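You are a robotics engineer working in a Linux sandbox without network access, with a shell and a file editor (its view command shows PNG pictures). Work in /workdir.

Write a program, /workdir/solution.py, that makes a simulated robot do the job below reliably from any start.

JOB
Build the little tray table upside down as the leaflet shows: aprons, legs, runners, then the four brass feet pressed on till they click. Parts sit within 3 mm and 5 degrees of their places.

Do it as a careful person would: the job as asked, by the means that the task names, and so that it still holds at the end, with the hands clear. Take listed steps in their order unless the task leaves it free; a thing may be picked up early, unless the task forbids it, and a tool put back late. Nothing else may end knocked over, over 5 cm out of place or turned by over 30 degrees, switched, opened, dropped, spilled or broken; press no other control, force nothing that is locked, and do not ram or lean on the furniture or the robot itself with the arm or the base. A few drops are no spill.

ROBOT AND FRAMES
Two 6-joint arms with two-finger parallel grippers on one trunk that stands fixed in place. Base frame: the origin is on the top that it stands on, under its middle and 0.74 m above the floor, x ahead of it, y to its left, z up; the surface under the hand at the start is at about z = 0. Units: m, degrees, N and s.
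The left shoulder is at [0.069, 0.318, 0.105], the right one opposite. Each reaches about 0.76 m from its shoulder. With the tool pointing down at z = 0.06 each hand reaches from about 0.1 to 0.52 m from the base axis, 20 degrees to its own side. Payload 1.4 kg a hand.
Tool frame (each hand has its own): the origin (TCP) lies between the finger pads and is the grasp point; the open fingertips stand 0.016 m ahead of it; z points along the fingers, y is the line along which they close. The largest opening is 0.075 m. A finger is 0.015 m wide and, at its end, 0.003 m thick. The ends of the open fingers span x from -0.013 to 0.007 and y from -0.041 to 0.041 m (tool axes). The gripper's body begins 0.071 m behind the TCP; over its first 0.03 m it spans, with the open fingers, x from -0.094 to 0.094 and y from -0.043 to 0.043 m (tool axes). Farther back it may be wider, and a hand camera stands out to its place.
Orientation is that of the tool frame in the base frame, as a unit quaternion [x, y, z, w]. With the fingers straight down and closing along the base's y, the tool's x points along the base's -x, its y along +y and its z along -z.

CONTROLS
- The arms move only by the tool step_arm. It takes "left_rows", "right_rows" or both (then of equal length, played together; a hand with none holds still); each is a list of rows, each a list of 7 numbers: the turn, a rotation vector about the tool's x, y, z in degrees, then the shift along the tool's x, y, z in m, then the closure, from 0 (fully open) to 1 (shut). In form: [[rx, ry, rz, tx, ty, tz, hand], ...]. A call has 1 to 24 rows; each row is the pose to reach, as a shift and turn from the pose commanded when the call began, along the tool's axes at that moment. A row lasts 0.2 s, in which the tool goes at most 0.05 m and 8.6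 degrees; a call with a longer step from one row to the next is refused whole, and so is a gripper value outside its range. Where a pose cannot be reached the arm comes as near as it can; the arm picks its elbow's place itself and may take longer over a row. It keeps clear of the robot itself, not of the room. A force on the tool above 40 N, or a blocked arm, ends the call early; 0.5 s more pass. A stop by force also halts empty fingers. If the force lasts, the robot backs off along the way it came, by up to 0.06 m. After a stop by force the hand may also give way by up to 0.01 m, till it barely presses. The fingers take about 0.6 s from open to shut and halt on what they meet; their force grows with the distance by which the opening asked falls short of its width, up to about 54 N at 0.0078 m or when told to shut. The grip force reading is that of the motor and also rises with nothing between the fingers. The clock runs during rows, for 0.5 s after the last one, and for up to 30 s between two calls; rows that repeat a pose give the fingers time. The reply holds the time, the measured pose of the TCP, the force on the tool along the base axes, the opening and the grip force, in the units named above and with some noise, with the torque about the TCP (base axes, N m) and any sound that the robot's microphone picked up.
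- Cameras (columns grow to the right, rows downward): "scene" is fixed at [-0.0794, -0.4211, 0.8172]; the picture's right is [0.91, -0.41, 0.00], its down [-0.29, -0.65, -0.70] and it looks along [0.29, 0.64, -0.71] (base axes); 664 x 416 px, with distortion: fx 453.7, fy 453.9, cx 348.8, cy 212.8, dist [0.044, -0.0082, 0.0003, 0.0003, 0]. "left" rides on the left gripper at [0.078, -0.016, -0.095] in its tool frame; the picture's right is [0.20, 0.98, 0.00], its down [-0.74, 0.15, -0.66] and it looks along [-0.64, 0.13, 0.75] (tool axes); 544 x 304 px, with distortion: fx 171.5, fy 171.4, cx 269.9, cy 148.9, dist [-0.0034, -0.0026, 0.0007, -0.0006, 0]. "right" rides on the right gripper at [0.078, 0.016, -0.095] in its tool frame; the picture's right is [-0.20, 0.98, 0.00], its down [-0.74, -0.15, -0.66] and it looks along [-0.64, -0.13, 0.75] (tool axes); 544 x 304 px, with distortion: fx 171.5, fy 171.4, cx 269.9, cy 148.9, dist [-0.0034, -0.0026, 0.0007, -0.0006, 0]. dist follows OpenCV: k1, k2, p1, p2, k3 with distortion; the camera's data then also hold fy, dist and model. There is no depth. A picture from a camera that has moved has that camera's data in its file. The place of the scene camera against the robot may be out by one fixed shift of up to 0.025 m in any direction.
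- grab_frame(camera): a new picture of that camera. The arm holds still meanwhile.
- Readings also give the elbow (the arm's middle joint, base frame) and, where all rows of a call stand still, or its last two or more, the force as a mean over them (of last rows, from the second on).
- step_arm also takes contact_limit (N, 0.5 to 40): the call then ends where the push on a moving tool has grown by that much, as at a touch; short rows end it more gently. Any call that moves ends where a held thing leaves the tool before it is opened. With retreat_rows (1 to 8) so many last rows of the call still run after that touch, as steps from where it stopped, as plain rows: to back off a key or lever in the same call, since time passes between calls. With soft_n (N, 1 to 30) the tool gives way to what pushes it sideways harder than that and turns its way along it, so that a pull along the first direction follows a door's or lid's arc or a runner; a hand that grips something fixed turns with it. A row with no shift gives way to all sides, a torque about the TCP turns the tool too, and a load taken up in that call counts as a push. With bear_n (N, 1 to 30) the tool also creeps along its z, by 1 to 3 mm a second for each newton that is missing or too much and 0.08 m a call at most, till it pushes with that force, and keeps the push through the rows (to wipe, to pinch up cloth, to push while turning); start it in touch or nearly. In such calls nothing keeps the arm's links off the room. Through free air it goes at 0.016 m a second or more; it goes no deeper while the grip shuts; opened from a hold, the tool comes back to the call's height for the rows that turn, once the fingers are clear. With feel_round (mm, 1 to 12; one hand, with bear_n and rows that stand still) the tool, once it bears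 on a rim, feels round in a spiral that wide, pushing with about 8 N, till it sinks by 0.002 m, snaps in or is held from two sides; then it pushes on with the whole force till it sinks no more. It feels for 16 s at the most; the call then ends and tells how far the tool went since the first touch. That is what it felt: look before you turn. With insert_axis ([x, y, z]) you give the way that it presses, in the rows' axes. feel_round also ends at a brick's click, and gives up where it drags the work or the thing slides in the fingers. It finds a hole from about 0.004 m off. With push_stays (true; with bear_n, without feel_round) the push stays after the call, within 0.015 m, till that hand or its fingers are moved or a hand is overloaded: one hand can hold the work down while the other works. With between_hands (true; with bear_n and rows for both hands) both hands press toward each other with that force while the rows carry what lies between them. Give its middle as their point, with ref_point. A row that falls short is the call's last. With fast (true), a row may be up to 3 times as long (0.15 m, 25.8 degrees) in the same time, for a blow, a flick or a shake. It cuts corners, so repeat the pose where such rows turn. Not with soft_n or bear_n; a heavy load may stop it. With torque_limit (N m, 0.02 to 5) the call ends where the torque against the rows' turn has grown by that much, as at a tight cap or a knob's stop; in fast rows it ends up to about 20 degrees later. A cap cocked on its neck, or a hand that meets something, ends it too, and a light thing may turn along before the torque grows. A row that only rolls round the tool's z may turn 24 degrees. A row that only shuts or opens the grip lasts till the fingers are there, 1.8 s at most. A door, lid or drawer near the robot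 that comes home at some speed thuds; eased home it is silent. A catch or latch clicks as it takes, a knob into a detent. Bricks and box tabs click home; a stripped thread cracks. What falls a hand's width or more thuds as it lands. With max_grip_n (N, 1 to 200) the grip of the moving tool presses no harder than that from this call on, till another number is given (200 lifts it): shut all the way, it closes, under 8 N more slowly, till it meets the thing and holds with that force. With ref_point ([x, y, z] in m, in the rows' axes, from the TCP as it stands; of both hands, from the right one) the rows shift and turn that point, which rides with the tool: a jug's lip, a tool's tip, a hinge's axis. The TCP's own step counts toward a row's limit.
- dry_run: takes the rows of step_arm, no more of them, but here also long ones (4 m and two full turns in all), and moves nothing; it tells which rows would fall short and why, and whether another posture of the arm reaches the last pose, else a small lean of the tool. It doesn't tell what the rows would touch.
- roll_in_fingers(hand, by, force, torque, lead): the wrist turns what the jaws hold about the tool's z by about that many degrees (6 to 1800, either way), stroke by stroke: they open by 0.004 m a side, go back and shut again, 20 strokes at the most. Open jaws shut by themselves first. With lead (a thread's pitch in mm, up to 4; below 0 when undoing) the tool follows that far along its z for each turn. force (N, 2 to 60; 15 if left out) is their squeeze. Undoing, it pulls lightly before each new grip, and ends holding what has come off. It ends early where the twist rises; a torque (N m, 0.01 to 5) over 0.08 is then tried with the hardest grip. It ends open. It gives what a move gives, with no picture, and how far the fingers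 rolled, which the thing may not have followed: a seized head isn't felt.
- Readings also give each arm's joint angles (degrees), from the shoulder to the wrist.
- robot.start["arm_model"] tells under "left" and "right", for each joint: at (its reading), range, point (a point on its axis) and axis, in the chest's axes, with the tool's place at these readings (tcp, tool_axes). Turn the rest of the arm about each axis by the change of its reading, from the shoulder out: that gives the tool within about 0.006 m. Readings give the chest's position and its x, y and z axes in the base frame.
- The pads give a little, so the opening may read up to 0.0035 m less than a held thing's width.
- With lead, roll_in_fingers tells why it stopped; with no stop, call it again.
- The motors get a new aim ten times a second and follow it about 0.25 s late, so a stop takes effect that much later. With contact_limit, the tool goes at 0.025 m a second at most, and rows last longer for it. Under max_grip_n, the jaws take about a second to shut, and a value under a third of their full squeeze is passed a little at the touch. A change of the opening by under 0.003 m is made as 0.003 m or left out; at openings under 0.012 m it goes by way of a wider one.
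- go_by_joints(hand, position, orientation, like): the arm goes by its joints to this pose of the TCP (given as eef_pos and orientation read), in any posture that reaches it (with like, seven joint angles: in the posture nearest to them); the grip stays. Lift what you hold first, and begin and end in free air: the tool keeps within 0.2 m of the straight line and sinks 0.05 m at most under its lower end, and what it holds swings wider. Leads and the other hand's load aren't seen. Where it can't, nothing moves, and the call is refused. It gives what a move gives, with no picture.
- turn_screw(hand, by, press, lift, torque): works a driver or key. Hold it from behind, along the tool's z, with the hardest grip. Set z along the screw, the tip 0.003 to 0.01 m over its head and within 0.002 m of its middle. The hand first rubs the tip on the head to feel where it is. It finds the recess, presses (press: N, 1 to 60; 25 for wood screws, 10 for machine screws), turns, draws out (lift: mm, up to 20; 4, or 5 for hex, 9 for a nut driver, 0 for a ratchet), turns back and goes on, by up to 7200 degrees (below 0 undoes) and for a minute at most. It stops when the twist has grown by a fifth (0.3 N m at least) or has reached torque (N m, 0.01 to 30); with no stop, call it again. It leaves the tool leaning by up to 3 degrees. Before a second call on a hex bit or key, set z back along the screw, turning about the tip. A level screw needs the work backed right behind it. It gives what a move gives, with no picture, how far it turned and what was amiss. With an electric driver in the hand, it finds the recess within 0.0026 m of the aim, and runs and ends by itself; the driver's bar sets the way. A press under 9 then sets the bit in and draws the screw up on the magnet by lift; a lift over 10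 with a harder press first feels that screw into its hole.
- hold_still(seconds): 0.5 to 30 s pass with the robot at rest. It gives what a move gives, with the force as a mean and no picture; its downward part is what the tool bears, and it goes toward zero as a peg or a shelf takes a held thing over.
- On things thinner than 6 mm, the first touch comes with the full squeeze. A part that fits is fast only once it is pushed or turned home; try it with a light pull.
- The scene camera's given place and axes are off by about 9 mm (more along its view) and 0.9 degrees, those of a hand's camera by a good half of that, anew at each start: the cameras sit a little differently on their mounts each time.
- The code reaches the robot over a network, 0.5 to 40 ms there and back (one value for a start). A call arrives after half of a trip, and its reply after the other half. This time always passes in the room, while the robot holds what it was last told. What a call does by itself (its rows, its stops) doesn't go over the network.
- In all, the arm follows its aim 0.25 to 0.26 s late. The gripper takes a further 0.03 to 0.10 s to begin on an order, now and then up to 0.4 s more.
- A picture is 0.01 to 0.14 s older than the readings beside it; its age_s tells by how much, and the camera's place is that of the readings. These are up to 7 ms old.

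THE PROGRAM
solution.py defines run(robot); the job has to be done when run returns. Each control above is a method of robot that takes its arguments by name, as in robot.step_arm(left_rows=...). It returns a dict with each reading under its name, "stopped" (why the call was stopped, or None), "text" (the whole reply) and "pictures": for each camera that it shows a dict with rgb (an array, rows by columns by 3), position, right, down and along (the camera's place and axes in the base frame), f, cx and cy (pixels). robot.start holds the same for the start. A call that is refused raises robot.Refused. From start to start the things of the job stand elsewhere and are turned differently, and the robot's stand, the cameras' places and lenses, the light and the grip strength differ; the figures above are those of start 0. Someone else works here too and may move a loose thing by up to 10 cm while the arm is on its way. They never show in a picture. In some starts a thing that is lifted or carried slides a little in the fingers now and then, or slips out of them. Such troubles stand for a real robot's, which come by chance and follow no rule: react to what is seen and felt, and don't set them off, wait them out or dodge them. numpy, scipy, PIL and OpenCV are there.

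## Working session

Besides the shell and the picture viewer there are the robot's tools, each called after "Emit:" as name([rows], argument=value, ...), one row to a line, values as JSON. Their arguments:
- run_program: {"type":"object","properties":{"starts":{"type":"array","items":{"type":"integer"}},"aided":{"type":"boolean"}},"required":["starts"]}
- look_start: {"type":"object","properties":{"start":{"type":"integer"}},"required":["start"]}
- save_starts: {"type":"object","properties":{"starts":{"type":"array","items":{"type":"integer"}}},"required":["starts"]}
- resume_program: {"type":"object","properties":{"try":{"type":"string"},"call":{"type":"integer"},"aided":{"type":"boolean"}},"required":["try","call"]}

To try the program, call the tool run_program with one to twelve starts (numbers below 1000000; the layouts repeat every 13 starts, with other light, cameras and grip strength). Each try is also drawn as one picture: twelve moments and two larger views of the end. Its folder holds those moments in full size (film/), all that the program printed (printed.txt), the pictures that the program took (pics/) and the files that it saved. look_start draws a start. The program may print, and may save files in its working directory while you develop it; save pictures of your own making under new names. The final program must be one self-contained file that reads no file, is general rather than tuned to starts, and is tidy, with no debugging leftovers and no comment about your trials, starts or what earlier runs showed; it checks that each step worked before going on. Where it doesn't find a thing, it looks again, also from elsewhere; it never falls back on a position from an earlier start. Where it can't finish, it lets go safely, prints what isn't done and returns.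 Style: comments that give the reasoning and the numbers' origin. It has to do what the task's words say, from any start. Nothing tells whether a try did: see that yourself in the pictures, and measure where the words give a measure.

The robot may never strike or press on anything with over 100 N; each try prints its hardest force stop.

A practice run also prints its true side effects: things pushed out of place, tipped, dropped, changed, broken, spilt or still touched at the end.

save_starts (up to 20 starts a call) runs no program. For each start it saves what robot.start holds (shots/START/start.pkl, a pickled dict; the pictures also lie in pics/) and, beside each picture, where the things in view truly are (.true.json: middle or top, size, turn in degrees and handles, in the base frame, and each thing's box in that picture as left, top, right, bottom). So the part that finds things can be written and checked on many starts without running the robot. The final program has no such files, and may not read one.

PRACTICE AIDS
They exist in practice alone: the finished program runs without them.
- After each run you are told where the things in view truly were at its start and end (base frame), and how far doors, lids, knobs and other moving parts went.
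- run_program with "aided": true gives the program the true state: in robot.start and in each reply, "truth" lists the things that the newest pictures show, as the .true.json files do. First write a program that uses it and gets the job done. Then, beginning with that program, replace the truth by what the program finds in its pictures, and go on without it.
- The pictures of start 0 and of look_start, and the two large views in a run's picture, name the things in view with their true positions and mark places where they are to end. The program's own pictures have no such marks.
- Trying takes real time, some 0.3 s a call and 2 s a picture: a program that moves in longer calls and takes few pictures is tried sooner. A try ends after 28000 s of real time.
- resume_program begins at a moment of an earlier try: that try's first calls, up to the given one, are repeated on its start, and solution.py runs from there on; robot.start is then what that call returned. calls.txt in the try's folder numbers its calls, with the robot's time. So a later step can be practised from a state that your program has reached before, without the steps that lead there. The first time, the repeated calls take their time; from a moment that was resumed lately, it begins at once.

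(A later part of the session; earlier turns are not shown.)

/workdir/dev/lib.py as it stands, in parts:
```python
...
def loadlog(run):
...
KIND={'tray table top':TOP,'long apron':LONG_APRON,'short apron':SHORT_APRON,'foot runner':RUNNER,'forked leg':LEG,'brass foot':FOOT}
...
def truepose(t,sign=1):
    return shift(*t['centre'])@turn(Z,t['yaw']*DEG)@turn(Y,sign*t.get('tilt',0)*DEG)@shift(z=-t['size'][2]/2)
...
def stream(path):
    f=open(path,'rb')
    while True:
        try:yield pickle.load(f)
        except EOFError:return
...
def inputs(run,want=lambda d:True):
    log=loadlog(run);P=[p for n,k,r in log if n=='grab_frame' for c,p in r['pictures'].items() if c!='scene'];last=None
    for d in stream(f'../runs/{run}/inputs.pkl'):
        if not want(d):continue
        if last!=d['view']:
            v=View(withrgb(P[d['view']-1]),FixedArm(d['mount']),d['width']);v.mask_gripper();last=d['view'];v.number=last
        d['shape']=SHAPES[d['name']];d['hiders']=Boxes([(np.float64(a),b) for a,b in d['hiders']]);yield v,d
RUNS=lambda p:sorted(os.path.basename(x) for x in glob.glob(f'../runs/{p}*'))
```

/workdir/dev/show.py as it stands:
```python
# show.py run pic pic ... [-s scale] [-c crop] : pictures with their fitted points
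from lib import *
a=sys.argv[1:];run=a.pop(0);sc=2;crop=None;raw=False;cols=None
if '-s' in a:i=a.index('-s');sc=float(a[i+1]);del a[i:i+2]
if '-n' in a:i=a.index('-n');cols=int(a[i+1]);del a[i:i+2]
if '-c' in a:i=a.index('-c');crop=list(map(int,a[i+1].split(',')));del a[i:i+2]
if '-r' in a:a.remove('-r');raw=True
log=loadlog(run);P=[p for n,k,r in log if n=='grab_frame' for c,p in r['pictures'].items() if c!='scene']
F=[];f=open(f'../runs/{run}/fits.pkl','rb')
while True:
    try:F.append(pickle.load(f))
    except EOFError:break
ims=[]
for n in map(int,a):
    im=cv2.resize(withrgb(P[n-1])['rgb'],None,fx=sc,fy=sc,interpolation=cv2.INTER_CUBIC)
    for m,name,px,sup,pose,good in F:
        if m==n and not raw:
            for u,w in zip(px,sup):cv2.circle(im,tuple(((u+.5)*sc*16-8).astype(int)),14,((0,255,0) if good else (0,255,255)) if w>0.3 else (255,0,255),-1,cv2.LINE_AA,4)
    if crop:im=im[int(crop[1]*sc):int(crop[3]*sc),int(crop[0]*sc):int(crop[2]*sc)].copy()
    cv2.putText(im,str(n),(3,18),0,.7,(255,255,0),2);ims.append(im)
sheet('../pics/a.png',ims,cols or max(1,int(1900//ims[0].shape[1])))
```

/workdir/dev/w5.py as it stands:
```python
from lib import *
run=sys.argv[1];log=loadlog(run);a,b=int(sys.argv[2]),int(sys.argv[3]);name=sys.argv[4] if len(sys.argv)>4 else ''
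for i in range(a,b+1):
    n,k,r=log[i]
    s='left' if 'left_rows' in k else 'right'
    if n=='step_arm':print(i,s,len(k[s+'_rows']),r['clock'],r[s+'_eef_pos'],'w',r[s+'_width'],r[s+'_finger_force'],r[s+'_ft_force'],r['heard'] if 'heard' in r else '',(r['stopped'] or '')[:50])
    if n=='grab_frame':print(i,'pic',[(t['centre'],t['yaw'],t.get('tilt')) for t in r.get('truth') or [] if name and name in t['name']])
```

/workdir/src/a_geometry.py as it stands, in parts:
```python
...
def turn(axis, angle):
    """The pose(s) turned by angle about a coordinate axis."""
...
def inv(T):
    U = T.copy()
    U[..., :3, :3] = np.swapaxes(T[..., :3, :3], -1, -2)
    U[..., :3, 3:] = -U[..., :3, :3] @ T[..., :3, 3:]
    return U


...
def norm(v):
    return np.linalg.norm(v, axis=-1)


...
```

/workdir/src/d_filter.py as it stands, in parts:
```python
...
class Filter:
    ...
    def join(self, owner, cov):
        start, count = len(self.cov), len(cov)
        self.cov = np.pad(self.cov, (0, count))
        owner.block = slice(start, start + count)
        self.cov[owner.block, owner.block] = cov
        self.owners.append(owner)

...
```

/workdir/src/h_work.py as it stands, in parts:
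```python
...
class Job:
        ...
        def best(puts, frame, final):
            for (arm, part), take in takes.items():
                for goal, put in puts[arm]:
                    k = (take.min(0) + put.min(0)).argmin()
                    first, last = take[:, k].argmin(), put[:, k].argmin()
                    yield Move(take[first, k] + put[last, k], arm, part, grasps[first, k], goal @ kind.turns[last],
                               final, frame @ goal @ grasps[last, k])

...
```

View /workdir/pics/a.png

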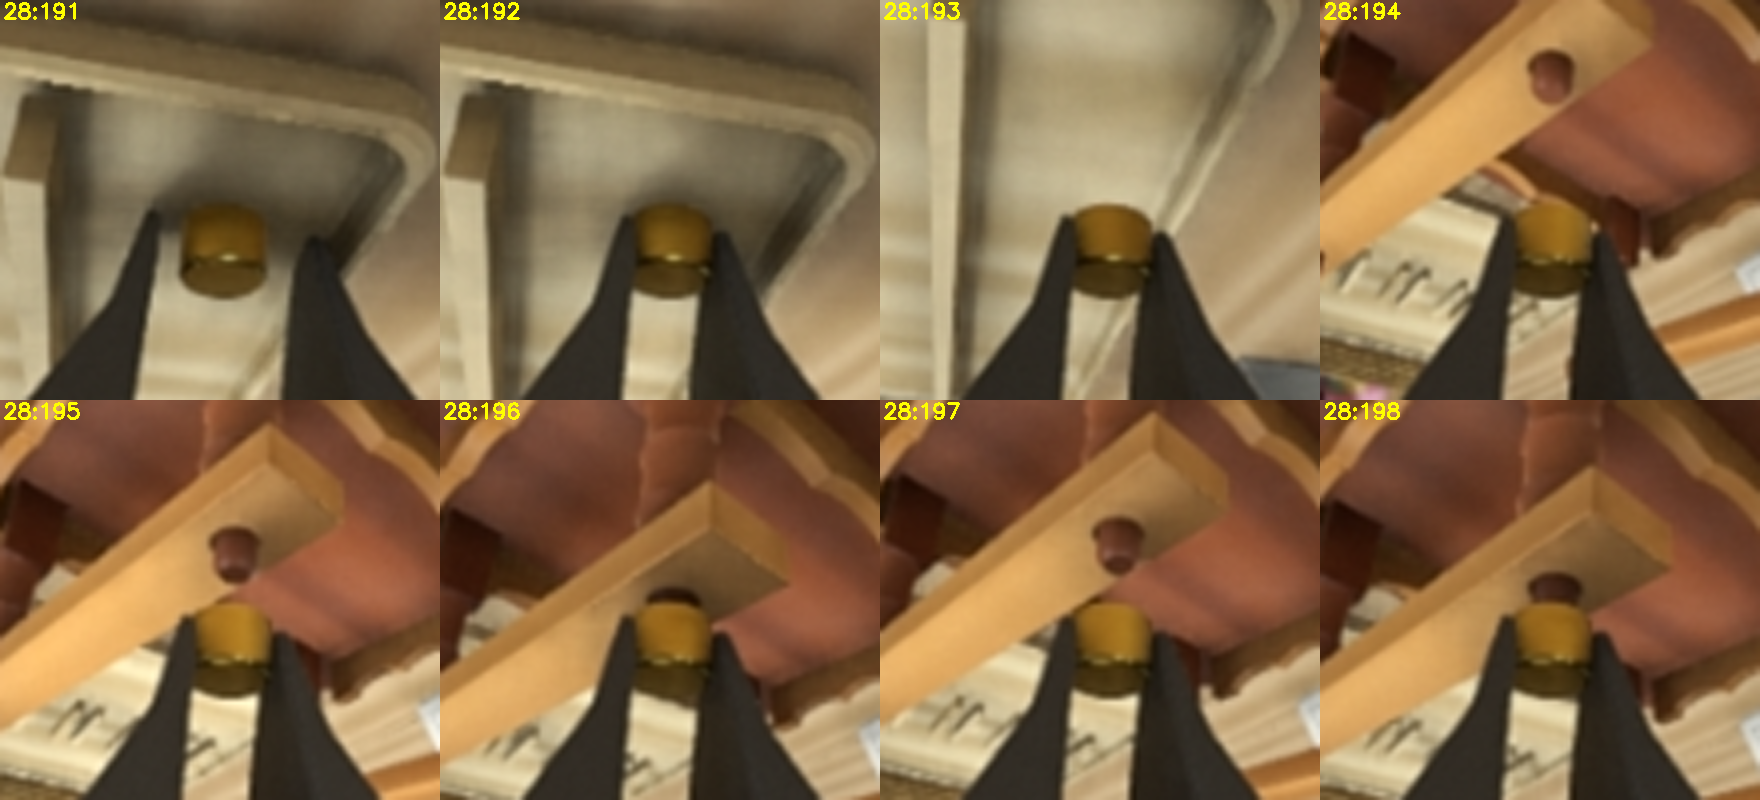

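```bash
cd /workdir/dev && cat > u2.py <<'E'
# true pose of the held part in the believed tool frame, per hold
from lib import *
def holds(run):
    log=loadlog(run);tops={}
    for d in stream(f'../runs/{run}/inputs.pkl'):
        if d['name']=='top':tops[d['view']]=d
    pic=0;cur=None;out=[];top=None;W={}
    for i,(n,k,r) in enumerate(log):
        for t in r.get('truth') or []:
            if t['name']=='tray table top':top=t
        if n=='step_arm':
            s='left' if 'left_rows' in k else 'right';cl=k[s+'_rows'][-1][6]
            if cl==1 and r[s+'_width']>.005:
                if W.get(s) is None:W[s]=[];out.append((i,s,W[s]))
            else:W[s]=None
            if r['stopped'] and 'left the tool' in r['stopped']:out[-1][2].append((i,None,'DROP '+r['stopped'][:20]+str(r.get('heard')),None))
        if n=='grab_frame' and k['camera']!='scene':
            pic+=1;s=k['camera']
            if W.get(s) is not None and pic in tops and top:
                d=tops[pic];B=d['camera']@d['pose'];Tt=truepose(top)
                if (inv(B)@Tt)[0,0]<0:Tt=Tt@turn(Z,np.pi)
                tool=d['camera']@inv(d['mount']);best=None
                for t in r.get('truth') or []:
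                    if t['name'] in KIND and t['name']!='tray table top':
                        c=(B@inv(Tt)@np.r_[t['centre'],1])[:3]-tool[:3,3]
                        if best is None or norm(c)<norm(best[0]):best=(c,t)
                if best and norm(best[0])<.08:W[s].append((i,pic,best[1],best[0],tool))
    return out
if __name__=='__main__':
  for run in RUNS(sys.argv[1]):
    print(run)
    for i,s,h in holds(run):
        g=[x for x in h if x[1]]
        if not g:print('  ',i,s,h);continue
        print('  ',i,s[0],g[0][2]['name'][:11],' '.join(('%.0f/%d'%((x[3][2]-g[0][3][2])*1e3,x[2].get('tilt',0)) if x[1] else x[2]) for x in h)[:150])
E
python u2.py 015 | cut -c1-140
```

```text
015_start26
   94 l long apron 0/0 0/0 1/1 1/0 1/0 1/1
   120 l long apron 0/1 -0/1 -0/0 0/0 0/0 0/0 2/2
   221 l long apron 0/2 -0/2 1/0 1/0 1/0 1/0 1/0
   252 l short apron 0/0 0/0 0/1 0/0 0/0 0/0
   279 l short apron 0/0 -1/1 -1/2 -1/1 -0/1 0/1
   308 l forked leg 0/1 -0/0 -0/1 -0/0 -1/0 -0/0 0/0
   338 l forked leg 0/0 0/0 -0/0 -0/0 -1/0 -0/0 0/1
   367 l forked leg 0/1 -1/0 -1/1 -1/0 -1/0 -0/0
   393 l forked leg 0/0 -1/0 -0/0 -1/0 0/0 -1/0 0/1 -0/0 -0/0 -1/0 -0/1
   431 l foot runner 0/0 -1/1 1/1 1/1 1/1 1/1 1/1
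   460 l foot runner 0/5 -1/6 1/1 1/1 1/0 1/0
   488 l brass foot 0/0 -1/1 -0/0 -1/0 -0/0 0/1
   515 l brass foot 0/1 -0/1 -0/0 -1/2 -0/2 1/1 -0/2 0/1 -0/2 0/1 -0/2 -1/2
   558 l brass foot 0/0 0/1 -0/1 0/0 -0/0 0/1
   588 l brass foot 0/1 -0/0 -1/0 -1/0 -1/1 -1/0 -0/1
015_start27
   93 r long apron 0/0 -1/1 0/1 0/1 0/0 -0/0 0/0
   122 r long apron 0/0 -0/1 -2/2 -1/2 -1/2 -1/2 0/0
   152 r short apron 0/1 -0/0 0/1 0/0 0/1
   181 l short apron 0/0 0/0 -1/0 -0/1 -0/0
   206 l forked leg 0/0 -0/1 1/0 -0/1 0/0 0/0
   235 l forked leg 0/0 -1/0 0/1 -0/0 0/0 1/0
   261 l forked leg 0/0 -1/0 -1/0 -1/0 -0/0 0/0
   288 l forked leg 0/0 -0/0 -0/0 -0/0 -1/0 -0/0
   315 l foot runner 0/1 -1/1 -0/1 -0/1 0/1
   340 l foot runner 0/0 0/1 -0/0 1/1 0/0 0/1
   368 l brass foot 0/0 -0/0 -0/1 0/0 -0/0 -0/1
   397 l brass foot 0/0 -1/1 DROP stopped in row 19 (lthud
   483 l brass foot 0/180 -1/180 -0/180 -0/180 0/179 -1/180 -0/179 -0/180 -0/179 -0/180 -0/179 -1/180 -1/179 0/178 -1/179 -0/178 -1/179 -1/1
   735 l brass foot 0/0 -1/0 -0/0 -1/0 -0/1
   841 left []
   922 l brass foot 0/0 -0/0 -0/1 -0/0 -0/1
   1031 left []
   1116 left []
   1359 left []
015_start28
   91 r long apron 0/0 -1/0 1/0 1/0 1/0
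   115 r long apron 0/1 -0/1 -0/1 0/1 0/1
   139 r short apron 0/1 -0/1 1/1 1/0 1/0 1/0
   166 r short apron 0/0 0/1 -0/0 -0/0 -0/0 0/0
   194 l forked leg 0/0 0/0 -1/0 -0/0 -1/0 -0/1 -1/0 -1/0 -1/0 -1/1 -1/1 -1/0 -1/0 0/0
   242 r forked leg 0/1 -0/0 -0/0 0/0 0/0
   269 r forked leg 0/0 -0/0 -1/0 -0/0 -0/0
   297 l forked leg 0/0 -0/0 -1/0
   321 r forked leg 0/1 -1/1 -0/1 -1/0 0/1
   346 r foot runner 0/7 -1/7 -0/1 -1/1 -1/0
   371 r foot runner 0/10 -0/10 -1/5 -2/2 -2/2
   476 r brass foot 0/0 -1/0 1/1 0/0 0/0
   506 r brass foot 0/0 0/0 -1/0 -1/0 0/1
   535 l brass foot 0/0 -0/1 -0/1 0/1 -1/1 -0/1 -0/1 -0/1 -0/1 -0/1 -0/1 -0/1 0/1 -1/1 -0/1 0/3 -1/3 0/3 -1/4 -1/3 -1/3 -0/3 0/3 -1/3
015_start29
   93 l long apron 0/1 -1/1 -0/0 -0/0 0/0 0/1
   121 l long apron 0/0 -0/1 -3/4 -3/4 -0/0
   145 l short apron 0/0 -0/0 0/0 0/0 0/0
   169 l short apron 0/0 -0/0 1/1 -0/0 1/0 0/0
   196 l forked leg 0/0 -1/0 -0/0 0/0 0/0 0/0
   223 l forked leg 0/1 -0/0 -1/0 -0/0 -1/0 0/0
   252 l forked leg 0/0 -1/1 -0/1 -1/0 -0/0 -1/0 -0/1 -1/0 -1/1 -0/1 -0/1 0/0
   293 l forked leg 0/0 -0/0 0/0 0/0 0/0 0/0
   323 l foot runner 0/9 -1/8 2/0 2/0 2/0
   350 l foot runner 0/0 -0/1 1/1 0/1 0/0
   375 l brass foot 0/0 -0/1 0/0 0/1 0/0
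   402 l brass foot 0/0 -1/0 0/1 -0/3 -0/2 0/1
   506 l brass foot 0/1 -1/1 -0/0 -0/1 -1/0 -0/1
   536 l brass foot 0/0 -1/0 0/0 -0/0 -0/0 -0/1
015_start30
   92 r long apron 0/0 DROP stopped in row 5 (riNone
   178 r long apron 0/0 0/0 1/0 1/0 1/0
   202 r long apron 0/0 -1/0 1/1 1/0 1/0
   227 r short apron 0/0 -1/0 -0/1 -0/1 -0/1 -0/0
   254 r short apron 0/0 0/1 1/0 0/0 1/0
   284 l forked leg 0/1 -0/0 -0/1 -0/1 -0/1 -1/1 -1/1 -1/1 -0/1 -1/2 -1/2 -1/2 -1/2 -0/2 -1/2 -1/3 -1/3 -1/3 -1/2 -1/2 -0/2 -1/2 -1/2 -0/2 -
   458 r forked leg 0/0 -1/0 -1/0 -1/0 0/0
   482 r forked leg 0/0 -1/0 -0/0 -1/0 0/1
   509 l forked leg 0/1 -1/0 -0/0 -1/0 -1/0 -1/0 0/1 -1/0 -1/0 -1/0 -0/1 -0/0 -0/0 -1/0 -0/1 -1/0 -0/0 -0/0 0/0 -0/0 -0/0 -1/0 -0/0
   573 r forked leg 0/0 -1/1 -1/1 -0/0 0/0
   600 r foot runner 0/0 0/0 1/1 0/0 0/0 0/1
   631 l foot runner 0/0 -1/0 -0/1 -1/1 -0/1 -1/1 0/1 -0/1 -0/1 -1/1 0/1 -0/1 0/1 -0/1 0/1
   678 r brass foot 0/0 -1/0 0/1 -0/1 -0/0 0/0
   789 l brass foot 0/1 -0/1 -0/1 -0/0 -0/1 -0/0 -0/1
   825 r brass foot 0/0 -1/1 0/0 0/0 1/1 1/2 1/2 1/2 1/2 1/2 0/2 0/2 0/2 0/2 0/2 0/2 1/2 1/2 1/2 1/2 1/3 2/17 2/15 2/15 2/8
015_start31
   92 r long apron 0/0 -0/1 1/1 1/1 1/0
   118 r long apron 0/0 DROP stopped in row 5 (riNone
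   203 r long apron 0/0 0/0 1/0 0/0 1/0
   227 r short apron 0/0 0/0 1/0 1/0 1/1
   257 l short apron 0/0 -0/0 2/0 1/0 1/0 2/0 1/0
   289 l forked leg 0/1 -0/0 0/0 0/0 -0/0 1/0 1/0
   318 l forked leg 0/0 -0/0 -1/0 -1/0 -2/0 -1/0 -0/0
   349 l forked leg 0/1 -0/1 -1/0 -0/0 -0/0 0/1
   376 l forked leg 0/0 0/0 -1/0 -1/1 -1/0 -1/0 -0/1
   405 l foot runner 0/4 -0/4 0/0 1/0 0/0 1/0
015_start32
   94 r long apron 0/1 -1/0 0/0 1/0 0/0 1/0
   120 r long apron 0/2 0/2 2/2 2/2 2/2
   144 r short apron 0/0 -0/0 1/1 1/0 1/0
   170 r short apron 0/0 0/0 1/1 0/0 0/0 0/0
   200 r forked leg 0/0 0/0 1/1 1/0 1/0 1/1
   228 r forked leg 0/0 0/0 0/0 -0/0 1/1
   254 r forked leg 0/1 1/1 1/0 1/0 1/0 1/0
   281 l forked leg 0/1 -1/0 0/0
   307 r forked leg 0/0 -0/1 -1/5 -1/0 1/0
   336 r foot runner 0/4 -1/4 1/1 0/1 1/0
   361 r foot runner 0/0 0/0 -1/9 -1/0 -0/1
   470 right []
015_start33
   92 r long apron 0/0 DROP stopped in row 6 (riNone
   179 r long apron 0/0 -1/0 1/0 -0/0 0/0
   205 r long apron 0/0 -0/1 1/1 1/0 1/0
   229 r short apron 0/2 -2/1 -1/0 -1/0 -2/0 -1/1
015_start34
   94 l long apron 0/1 1/1 1/0 1/0 1/0 0/0 1/1
   124 l long apron 0/0 1/0 -0/1 -0/0 -0/0 -0/1
   150 l short apron 0/0 1/0 -0/0 1/0 1/0 0/0
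   178 l short apron 0/0 0/0 -0/0 -1/0 -0/0
   203 l forked leg 0/1 -0/1 0/0 -0/1 1/0
   228 l forked leg 0/0 -1/0 -0/0 -0/0 0/0 1/0
   257 l forked leg 0/0 -0/1 -0/0 -0/0 -1/0 0/0
   284 l forked leg 0/0 -0/0 -0/0 -0/0 -0/0
   310 l foot runner 0/9 -1/9 -3/1 -2/1 -3/1
015_start36
   93 r long apron 0/0 -0/0 1/1 1/0 0/0 1/0
   120 r long apron 0/0 0/1 1/1 1/0 1/0
   145 r short apron 0/1 -0/0 -2/1 -3/0 -2/1 -3/0 -2/0 -3/1 -3/0 -2/0 -2/1 -2/0 -2/1 -2/0 -2/1 -2/0 -2/1
   197 l short apron 0/0 -4/1 -3/1 -4/1 -3/2
   221 l forked leg 0/0 -1/0 -0/0 -0/0 -0/0
   246 l forked leg 0/0 -0/0 -1/1 -1/0 -0/0 0/0
   272 l forked leg 0/0 -1/0 -1/0 -0/1 -1/0 -0/0
   301 l forked leg 0/0 -1/0 -1/0 -1/0 -2/0 -0/0
   329 l foot runner 0/5 0/5 1/1 0/1 2/0 2/0
   356 l foot runner 0/0 -0/0 -0/1 0/0 -0/0
   382 l brass foot 0/0 -1/1 -1/1 -1/0 -0/1
015_start37
   93 l long apron 0/0 -0/1 0/1 1/0 1/0 2/0 1/1
   121 l long apron 0/1 -1/1 -0/1 0/0 1/1 0/0
   147 l short apron 0/0 -0/0 1/1 1/0 0/0
   171 l short apron 0/0 -0/0 -0/1 -0/1 0/0 0/0
   200 l forked leg 0/0 -0/0 -1/1 -0/0 -1/0 0/0
   228 l forked leg 0/0 -1/0 -1/0 -1/0 0/0
   255 l forked leg 0/0 -1/0 -1/1 -1/1 -0/0
   280 l forked leg 0/0 -0/0 -1/0 -1/0 -1/0 -0/0
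   307 l foot runner 0/9 -0/9 2/0 2/1 2/0
   332 l foot runner 0/8 -0/7 -2/0 -3/1 -2/0
   357 l brass foot 0/0 -0/1 1/0 0/0 0/1
   386 l brass foot 0/0 -0/1 0/0 0/1 0/1
   411 l brass foot 0/0 -1/1 -1/0 -0/0 -1/0 -0/1
015_start38
   96 l long apron 0/0 -1/0 0/1 1/0 1/0
   122 l long apron 0/0 -1/0 0/1 1/1 -0/1 0/1 1/0
   150 l short apron 0/0 -0/0 1/1 2/0 1/0
   175 l short apron 0/0 0/1 1/1 1/0 1/0 2/1
```

```bash
cd /workdir/dev && ./L 015_start30 275 372 | cut -c1-120 | head -64; python k2.py 015_start30 286 310 | cut -c1-200; cat k2.py k1.py
```

```text
 276  517.2 check leg 137 0.4 True 0.71 666.0
 279  523.6 check leg 151 0.44 True 0.69 1380.0
 281  527.7 at part [-2.35 -0.51 -1.8 ]
 283  531.2 at part [-1.73 -0.14 -1.24]
 287  533.6 MOVE leg left held [367.22 250.79  41.52] [-82.  66.  11.] True 0.41 [  1.17  14.96 -14.63   0.5   -0.19 -72
 292  543.4 seen 0 [ 0.04  0.11 -0.13 -4.57  1.32 34.74]
 294  546.9 seen 0 [ 0.03  0.02 -0.46 -3.51  1.13 34.62]
 296  550.5 seen 0 [ 0.05  0.01 -0.25 -2.49  0.53 34.48]
 297  553.8 lowered [ 0.15 -0.01 -0.08 -2.42  0.5  25.18]
 298  557.7 lowered [-0.53  0.39 -0.21 -4.09  0.54  6.3 ]
 299  557.7 down [-0.68  0.47 -0.16 -2.96 -0.21  6.12] 6.34
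 301  561.5 seen 1 [ 0.04 -0.18 -0.25 -2.39  0.18  9.38]
 303  565.0 SLID [ 0.   -2.    0.   -0.97  0.   -0.26]
 303  565.0 seen 1 [ 0.74 -1.94 -0.23  1.13  1.41  8.96]
 305  568.5 seen 1 [-0.14 -0.06 -0.38 -2.04 -0.29  9.95]
 306  571.8 lowered [-0.33  0.38 -0.   -2.92  0.65  6.34]
 307  571.8 down [-0.36  0.42  0.01 -3.21  0.38  5.99] 6.14
 309  575.5 seen 2 [ 0.16  0.15 -0.15 -1.49  1.36  9.22]
 311  579.1 seen 2 [ 0.28 -0.08 -0.24 -0.9   1.23 10.07]
 313  582.6 seen 2 [ 0.13  0.05 -0.35 -1.28  1.2   9.46]
 314  585.9 lowered [-0.4   0.21 -0.19 -2.56  1.12  6.49]
 315  585.9 down [-0.6   0.06  2.8  -2.01 -0.14  5.86] 5.99
 317  589.8 seen 3 [ 0.3   0.43  0.88 -1.97 -0.26  9.01]
 319  593.3 seen 3 [ 0.47  0.29  0.74 -1.77 -0.1   9.06]
 321  596.9 seen 3 [ 0.23  0.3   0.78 -1.83 -0.19  9.  ]
 322  600.1 lowered [-0.38  0.13  0.02 -1.45  0.28  6.43]
 323  600.1 down [-0.45  0.17 -2.17 -1.24 -0.01  5.91] 6.03
 325  604.0 seen 4 [ 0.   -0.13 -0.26 -1.2   0.82  9.11]
 327  607.5 seen 4 [ 0.08 -0.15  0.16  0.06  0.41  7.59]
 328  610.7 lowered [-0.34  0.19  0.12 -2.16  0.53  6.24]
 329  610.7 down [-0.45  0.2   0.08 -3.69 -0.05  6.02] 6.14
 331  614.5 seen 5 [ 0.15  0.04 -0.43 -1.85  1.47 10.17]
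 333  618.0 seen 5 [ 0.15  0.07 -0.23 -1.38  1.35 10.41]
 335  621.5 seen 5 [ 0.17  0.25 -0.4  -1.14  1.36  9.18]
 336  624.9 lowered [-0.52  0.16 -0.04 -1.28  0.21  6.61]
 337  624.9 down [-0.62  0.13  2.72 -0.27 -0.44  5.9 ] 6.05
 339  628.7 seen 6 [ 0.09  0.21  0.93  0.9  -1.27  9.05]
 341  632.2 seen 6 [ 0.09 -0.1   0.88  0.97 -1.31  9.04]
 343  635.7 seen 6 [ 0.1  -0.07  0.81  1.04 -1.29  9.2 ]
 344  639.1 lowered [-0.42  0.17  0.01 -0.69 -0.63  6.09]
 345  639.1 down [-0.44  0.16 -2.34 -3.32 -0.07  5.86] 5.98
 347  643.1 seen 7 [-0.24 -0.26 -2.49 -0.83  2.4   8.34]
 349  646.7 seen 7 [-0.11 -0.09 -1.97 -1.34  2.14  9.11]
 351  650.3 seen 7 [-0.26 -0.   -2.12 -0.52  2.4   9.67]
 352  653.7 lowered [-0.52  0.25 -0.23 -0.55 -0.64  6.41]
 353  653.7 down [-0.63  0.23  3.18  1.37  0.08  6.  ] 6.16
 355  657.9 seen 8 [ 1.03  0.17  3.81 -1.28 -0.38  8.15]
 357  661.5 seen 8 [ 1.04  0.11  3.31 -1.4  -0.45  8.79]
 359  665.1 seen 8 [ 0.82 -0.03  3.04 -1.3  -0.36  9.12]
 360  668.5 lowered [-0.15  0.32  0.06 -0.72  1.33  5.86]
 361  668.5 down [-0.25  0.25 -2.75 -1.24 -0.24  5.82] 5.91
 363  672.3 seen 9 [-0.27 -0.22 -0.33 -0.76 -1.23 11.25]
 365  675.8 seen 9 [-0.13 -0.23 -0.21  0.21 -0.63 10.18]
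 366  679.1 lowered [-0.3   0.07  0.27 -0.27 -0.56  6.46]
 367  679.1 down [-0.47  0.06  0.23 -2.37 -0.02  5.98] 6.08
 367  679.1 SETBACK a leg won't go in
287 106 []
290 107 []
292 108 []
294 109 []
296 110 []
299 111 []
301 112 []
303 113 []
305 114 []
307 115 []
309 116 []
from lib import *
log=loadlog(sys.argv[1]);top=None;npic=0
for i,(n,k,r) in enumerate(log):
    T=r.get('truth') or []
    if n!='grab_frame':continue
    npic+=1
    for t in T:
        if t['name']=='tray table top':top=shift(*t['centre'])@turn(Z,t['yaw']*DEG)@shift(z=-.009)
    if int(sys.argv[2])<=i<=int(sys.argv[3]):
        print(i,npic,[(t['name'][:6],(carry(inv(top),np.array([t['centre']]))[0]*1e3).round(1).tolist(),t['tilt']) for t in T if t['name'] in('brass foot',) and t['centre'][2]>.05])
# true places of the mounted parts over time, in the top's frame
from lib import *
def rel(T):
    top=[t for t in T if t['name']=='tray table top']
    return top
for run in sys.argv[1:]:
    log=loadlog(run);top=None;last={}
    print(run)
    for i,(n,k,r) in enumerate(log):
        if r.get('heard'):print(i,'heard',r['heard'])
        T=r.get('truth') or []
        if n!='grab_frame':continue
        for t in T:
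            if t['name']=='tray table top':top=shift(*t['centre'])@turn(Z,t['yaw']*DEG)@shift(z=-.009)
        if top is None:continue
        for t in T:
            if t['name'] in('forked leg','foot runner','brass foot'):
                p=carry(inv(top),np.array([t['centre']]))[0]*1e3
                zz={'forked leg':69.5,'foot runner':113,'brass foot':125.5}[t['name']]
                if abs(abs(p[0])-82)<8 and abs(p[2]-zz)<4 and abs(p[1])<75:
                    key=(t['name'],np.sign(p[0]),np.round(p[1]/66));e=p-(82*key[1],66*key[2],zz)
                    if key not in last or np.abs(e-last[key]).max()>1.1:
                        print(i,key[0],int(key[1]),int(key[2]),e.round(1),t.get('tilt'));last[key]=e
```

```bash
cd /workdir/dev && python w5.py 015_start30 286 316 leg | cut -c1-230; python w5.py 015_start30 286 366 "table top" | grep pic | uniq -f2 | head -20; ./LL 015_start30 284 300 | cut -c1-110; python show.py 015_start30 105 106 107 108 110 111 -s 2.2 -c 130,0,410,220 -n 3
```

```text
286 left 5 533.6 [0.377, 0.2512, 0.1184] w 0.0174 58.2 [-1.8, 0.7, -1.4]  
287 pic [([0.379, 0.251, 0.101], -90.0, 0), ([0.381, 0.182, 0.064], -90.0, 0), ([0.38, 0.112, 0.064], -90.0, 0), ([0.38, 0.042, 0.064], -90.0, 0), ([0.316, 0.147, 0.012], -90.0, 0)]
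288 left 20 538.4 [0.2339, -0.114, 0.1919] w 0.0174 57.8 [-3.2, 4.8, -2.7]  
289 left 3 539.5 [0.1586, -0.1634, 0.1543] w 0.0174 58.0 [-0.7, 3.1, -2.6]  
290 pic [([0.17, -0.151, 0.128], -158.0, 1), ([0.381, 0.182, 0.064], -90.0, 0), ([0.38, 0.112, 0.064], -90.0, 0), ([0.38, 0.042, 0.064], -90.0, 0), ([0.316, 0.147, 0.012], -90.0, 0)]
291 left 16 543.4 [0.1581, -0.1648, 0.1316] w 0.0174 58.2 [-0.7, 1.1, 0.1]  
292 pic [([0.17, -0.151, 0.105], -158.0, 1), ([0.381, 0.182, 0.064], -90.0, 0), ([0.38, 0.112, 0.064], -90.0, 0), ([0.38, 0.042, 0.064], -90.0, 0), ([0.316, 0.147, 0.012], -90.0, 0)]
293 left 14 546.9 [0.1594, -0.1644, 0.1314] w 0.0174 58.1 [-0.9, 0.6, -0.8]  
294 pic [([0.171, -0.151, 0.105], -158.0, 1), ([0.381, 0.182, 0.064], -90.0, 0), ([0.38, 0.112, 0.064], -90.0, 0), ([0.38, 0.042, 0.064], -90.0, 0), ([0.316, 0.147, 0.012], -90.0, 0)]
295 left 14 550.5 [0.1602, -0.1644, 0.1312] w 0.0174 58.5 [-1.2, 1.8, -1.3]  
296 pic [([0.172, -0.151, 0.104], -158.0, 1), ([0.381, 0.182, 0.064], -90.0, 0), ([0.38, 0.112, 0.064], -90.0, 0), ([0.38, 0.042, 0.064], -90.0, 0), ([0.316, 0.147, 0.012], -90.0, 0)]
297 left 13 553.8 [0.1604, -0.1651, 0.1215] w 0.0174 58.2 [-0.5, -0.5, -0.2]  
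298 left 17 557.7 [0.1588, -0.1651, 0.1028] w 0.0174 58.1 [0.4, -1.1, 3.2]  
299 pic [([0.172, -0.151, 0.076], -158.0, 1), ([0.381, 0.182, 0.064], -90.0, 0), ([0.38, 0.112, 0.064], -90.0, 0), ([0.38, 0.042, 0.064], -90.0, 0), ([0.316, 0.147, 0.012], -90.0, 0)]
300 left 15 561.5 [0.1599, -0.1656, 0.1063] w 0.0174 58.4 [1.0, -0.3, 0.5]  
301 pic [([0.172, -0.151, 0.079], -158.0, 1), ([0.381, 0.182, 0.064], -90.0, 0), ([0.38, 0.112, 0.064], -90.0, 0), ([0.38, 0.042, 0.064], -90.0, 0), ([0.316, 0.147, 0.012], -90.0, 0)]
302 left 14 565.0 [0.1601, -0.1654, 0.1056] w 0.0174 58.1 [0.4, -1.6, 0.2]  
303 pic [([0.172, -0.151, 0.079], -158.0, 1), ([0.381, 0.182, 0.064], -90.0, 0), ([0.38, 0.112, 0.064], -90.0, 0), ([0.38, 0.042, 0.064], -90.0, 0), ([0.316, 0.147, 0.012], -90.0, 0)]
304 left 14 568.5 [0.16, -0.1659, 0.1071] w 0.0174 57.8 [-0.4, 1.4, 0.1]  
305 pic [([0.171, -0.152, 0.08], -158.0, 2), ([0.381, 0.182, 0.064], -90.0, 0), ([0.38, 0.112, 0.064], -90.0, 0), ([0.38, 0.042, 0.064], -90.0, 0), ([0.316, 0.147, 0.012], -90.0, 0)]
306 left 13 571.8 [0.1593, -0.165, 0.1029] w 0.0174 58.2 [-0.8, 1.8, -0.4]  
307 pic [([0.17, -0.152, 0.076], -158.0, 2), ([0.381, 0.182, 0.064], -90.0, 0), ([0.38, 0.112, 0.064], -90.0, 0), ([0.38, 0.042, 0.064], -90.0, 0), ([0.316, 0.147, 0.012], -90.0, 0)]
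308 left 15 575.5 [0.161, -0.1654, 0.1065] w 0.0174 58.0 [-0.3, 0.6, -1.0]  
309 pic [([0.172, -0.152, 0.079], -155.0, 2), ([0.381, 0.182, 0.064], -90.0, 0), ([0.38, 0.112, 0.064], -90.0, 0), ([0.38, 0.042, 0.064], -90.0, 0), ([0.316, 0.147, 0.012], -90.0, 0)]
310 left 14 579.1 [0.161, -0.1653, 0.1074] w 0.0174 57.8 [-0.4, 2.0, -0.8]  
311 pic [([0.172, -0.152, 0.08], -155.0, 2), ([0.381, 0.182, 0.064], -90.0, 0), ([0.38, 0.112, 0.064], -90.0, 0), ([0.38, 0.042, 0.064], -90.0, 0), ([0.316, 0.147, 0.012], -90.0, 0)]
312 left 14 582.6 [0.161, -0.1651, 0.1069] w 0.0174 58.2 [-0.8, 1.3, -1.3]  
313 pic [([0.172, -0.152, 0.08], -155.0, 2), ([0.381, 0.182, 0.064], -90.0, 0), ([0.38, 0.112, 0.064], -90.0, 0), ([0.38, 0.042, 0.064], -90.0, 0), ([0.316, 0.147, 0.012], -90.0, 0)]
314 left 13 585.9 [0.1599, -0.1654, 0.1034] w 0.0174 57.7 [-0.4, 0.5, 0.5]  
315 pic [([0.171, -0.152, 0.076], -155.0, 2), ([0.381, 0.182, 0.064], -90.0, 0), ([0.38, 0.112, 0.064], -90.0, 0), ([0.38, 0.042, 0.064], -90.0, 0), ([0.316, 0.147, 0.012], -90.0, 0)]
316 left 16 589.8 [0.1613, -0.1645, 0.1057] w 0.0174 58.3 [-0.5, 0.7, -0.8]  
287 pic [([0.276, -0.179, 0.009], -157.0, 0)]
307 pic [([0.276, -0.179, 0.009], -158.0, 0)]
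315 pic [([0.276, -0.179, 0.009], -157.0, 0)]
317 pic [([0.276, -0.179, 0.009], -158.0, 0)]
345 pic [([0.276, -0.179, 0.009], -159.0, 0)]
347 pic [([0.276, -0.179, 0.009], -158.0, 0)]
351 pic [([0.276, -0.179, 0.009], -157.0, 0)]
353 pic [([0.276, -0.178, 0.009], -155.0, 0)]
355 pic [([0.278, -0.178, 0.009], -157.0, 0)]
357 pic [([0.278, -0.178, 0.009], -159.0, 0)]
359 pic [([0.278, -0.179, 0.009], -161.0, 0)]
361 pic [([0.278, -0.182, 0.009], -164.0, 0)]
 287  533.6 slide 0.77 0.77 [0. 0. 0. 0. 0. 0.]
        fit leg held 105 q0.65 s2.0   [-0.7 -0.2  0.3  0.3 -0.8 -0.1]
 287  533.6 MOVE leg left held [367.22 250.79  41.52] [-82.  66.  11.] True 0.41 [  1.17  14.96 -14.63   0.5  
      pic 107 left w17.4
        fit top  138 q0.88 s0.6   [ 0.  -0.  -0.   0.1  0.3 -0.1]
 290  539.5 slide 0.37 0.4 [ 0.  0.  0.  1.  0. -1.]
      pic 108 left w17.4
        fit top  134 q0.88 s0.8   [-0.  -0.  -0.  -0.1  0.1  0.2]
 292  543.4 slide 0.36 0.42 [ 0.  0.  0.  1.  0. -1.]
 292  543.4 seen 0 [ 0.04  0.11 -0.13 -4.57  1.32 34.74]
      pic 109 left w17.4
        fit top  136 q0.88 s0.5   [-0.  -0.   0.   0.1  0.   0.1]
 294  546.9 slide 0.37 0.42 [ 0.  -1.   0.   1.   0.  -0.5]
 294  546.9 seen 0 [ 0.03  0.02 -0.46 -3.51  1.13 34.62]
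      pic 110 left w17.4
        fit top  137 q0.88 s0.5   [-0.   0.  -0.  -0.2 -0.1  0.1]
 296  550.5 slide 0.37 0.4 [ 0.  0.  0.  1.  0. -1.]
 296  550.5 seen 0 [ 0.05  0.01 -0.25 -2.49  0.53 34.48]
 297  553.8 lowered [ 0.15 -0.01 -0.08 -2.42  0.5  25.18]
 298  557.7 lowered [-0.53  0.39 -0.21 -4.09  0.54  6.3 ]
      pic 111 left w17.4
        fit top  167 q0.67 s1.4   [ 0.  -0.  -0.1 -1.1  0.2 -0.3]
 299  557.7 slide 0.3 0.42 [ 0. -2.  0.  1.  0.  0.]
 299  557.7 down [-0.68  0.47 -0.16 -2.96 -0.21  6.12] 6.34
      pic 112 left w17.4
        fit top  126 q0.87 s1.3   [-0.1  0.   0.   0.2 -0.2  0.4]
```

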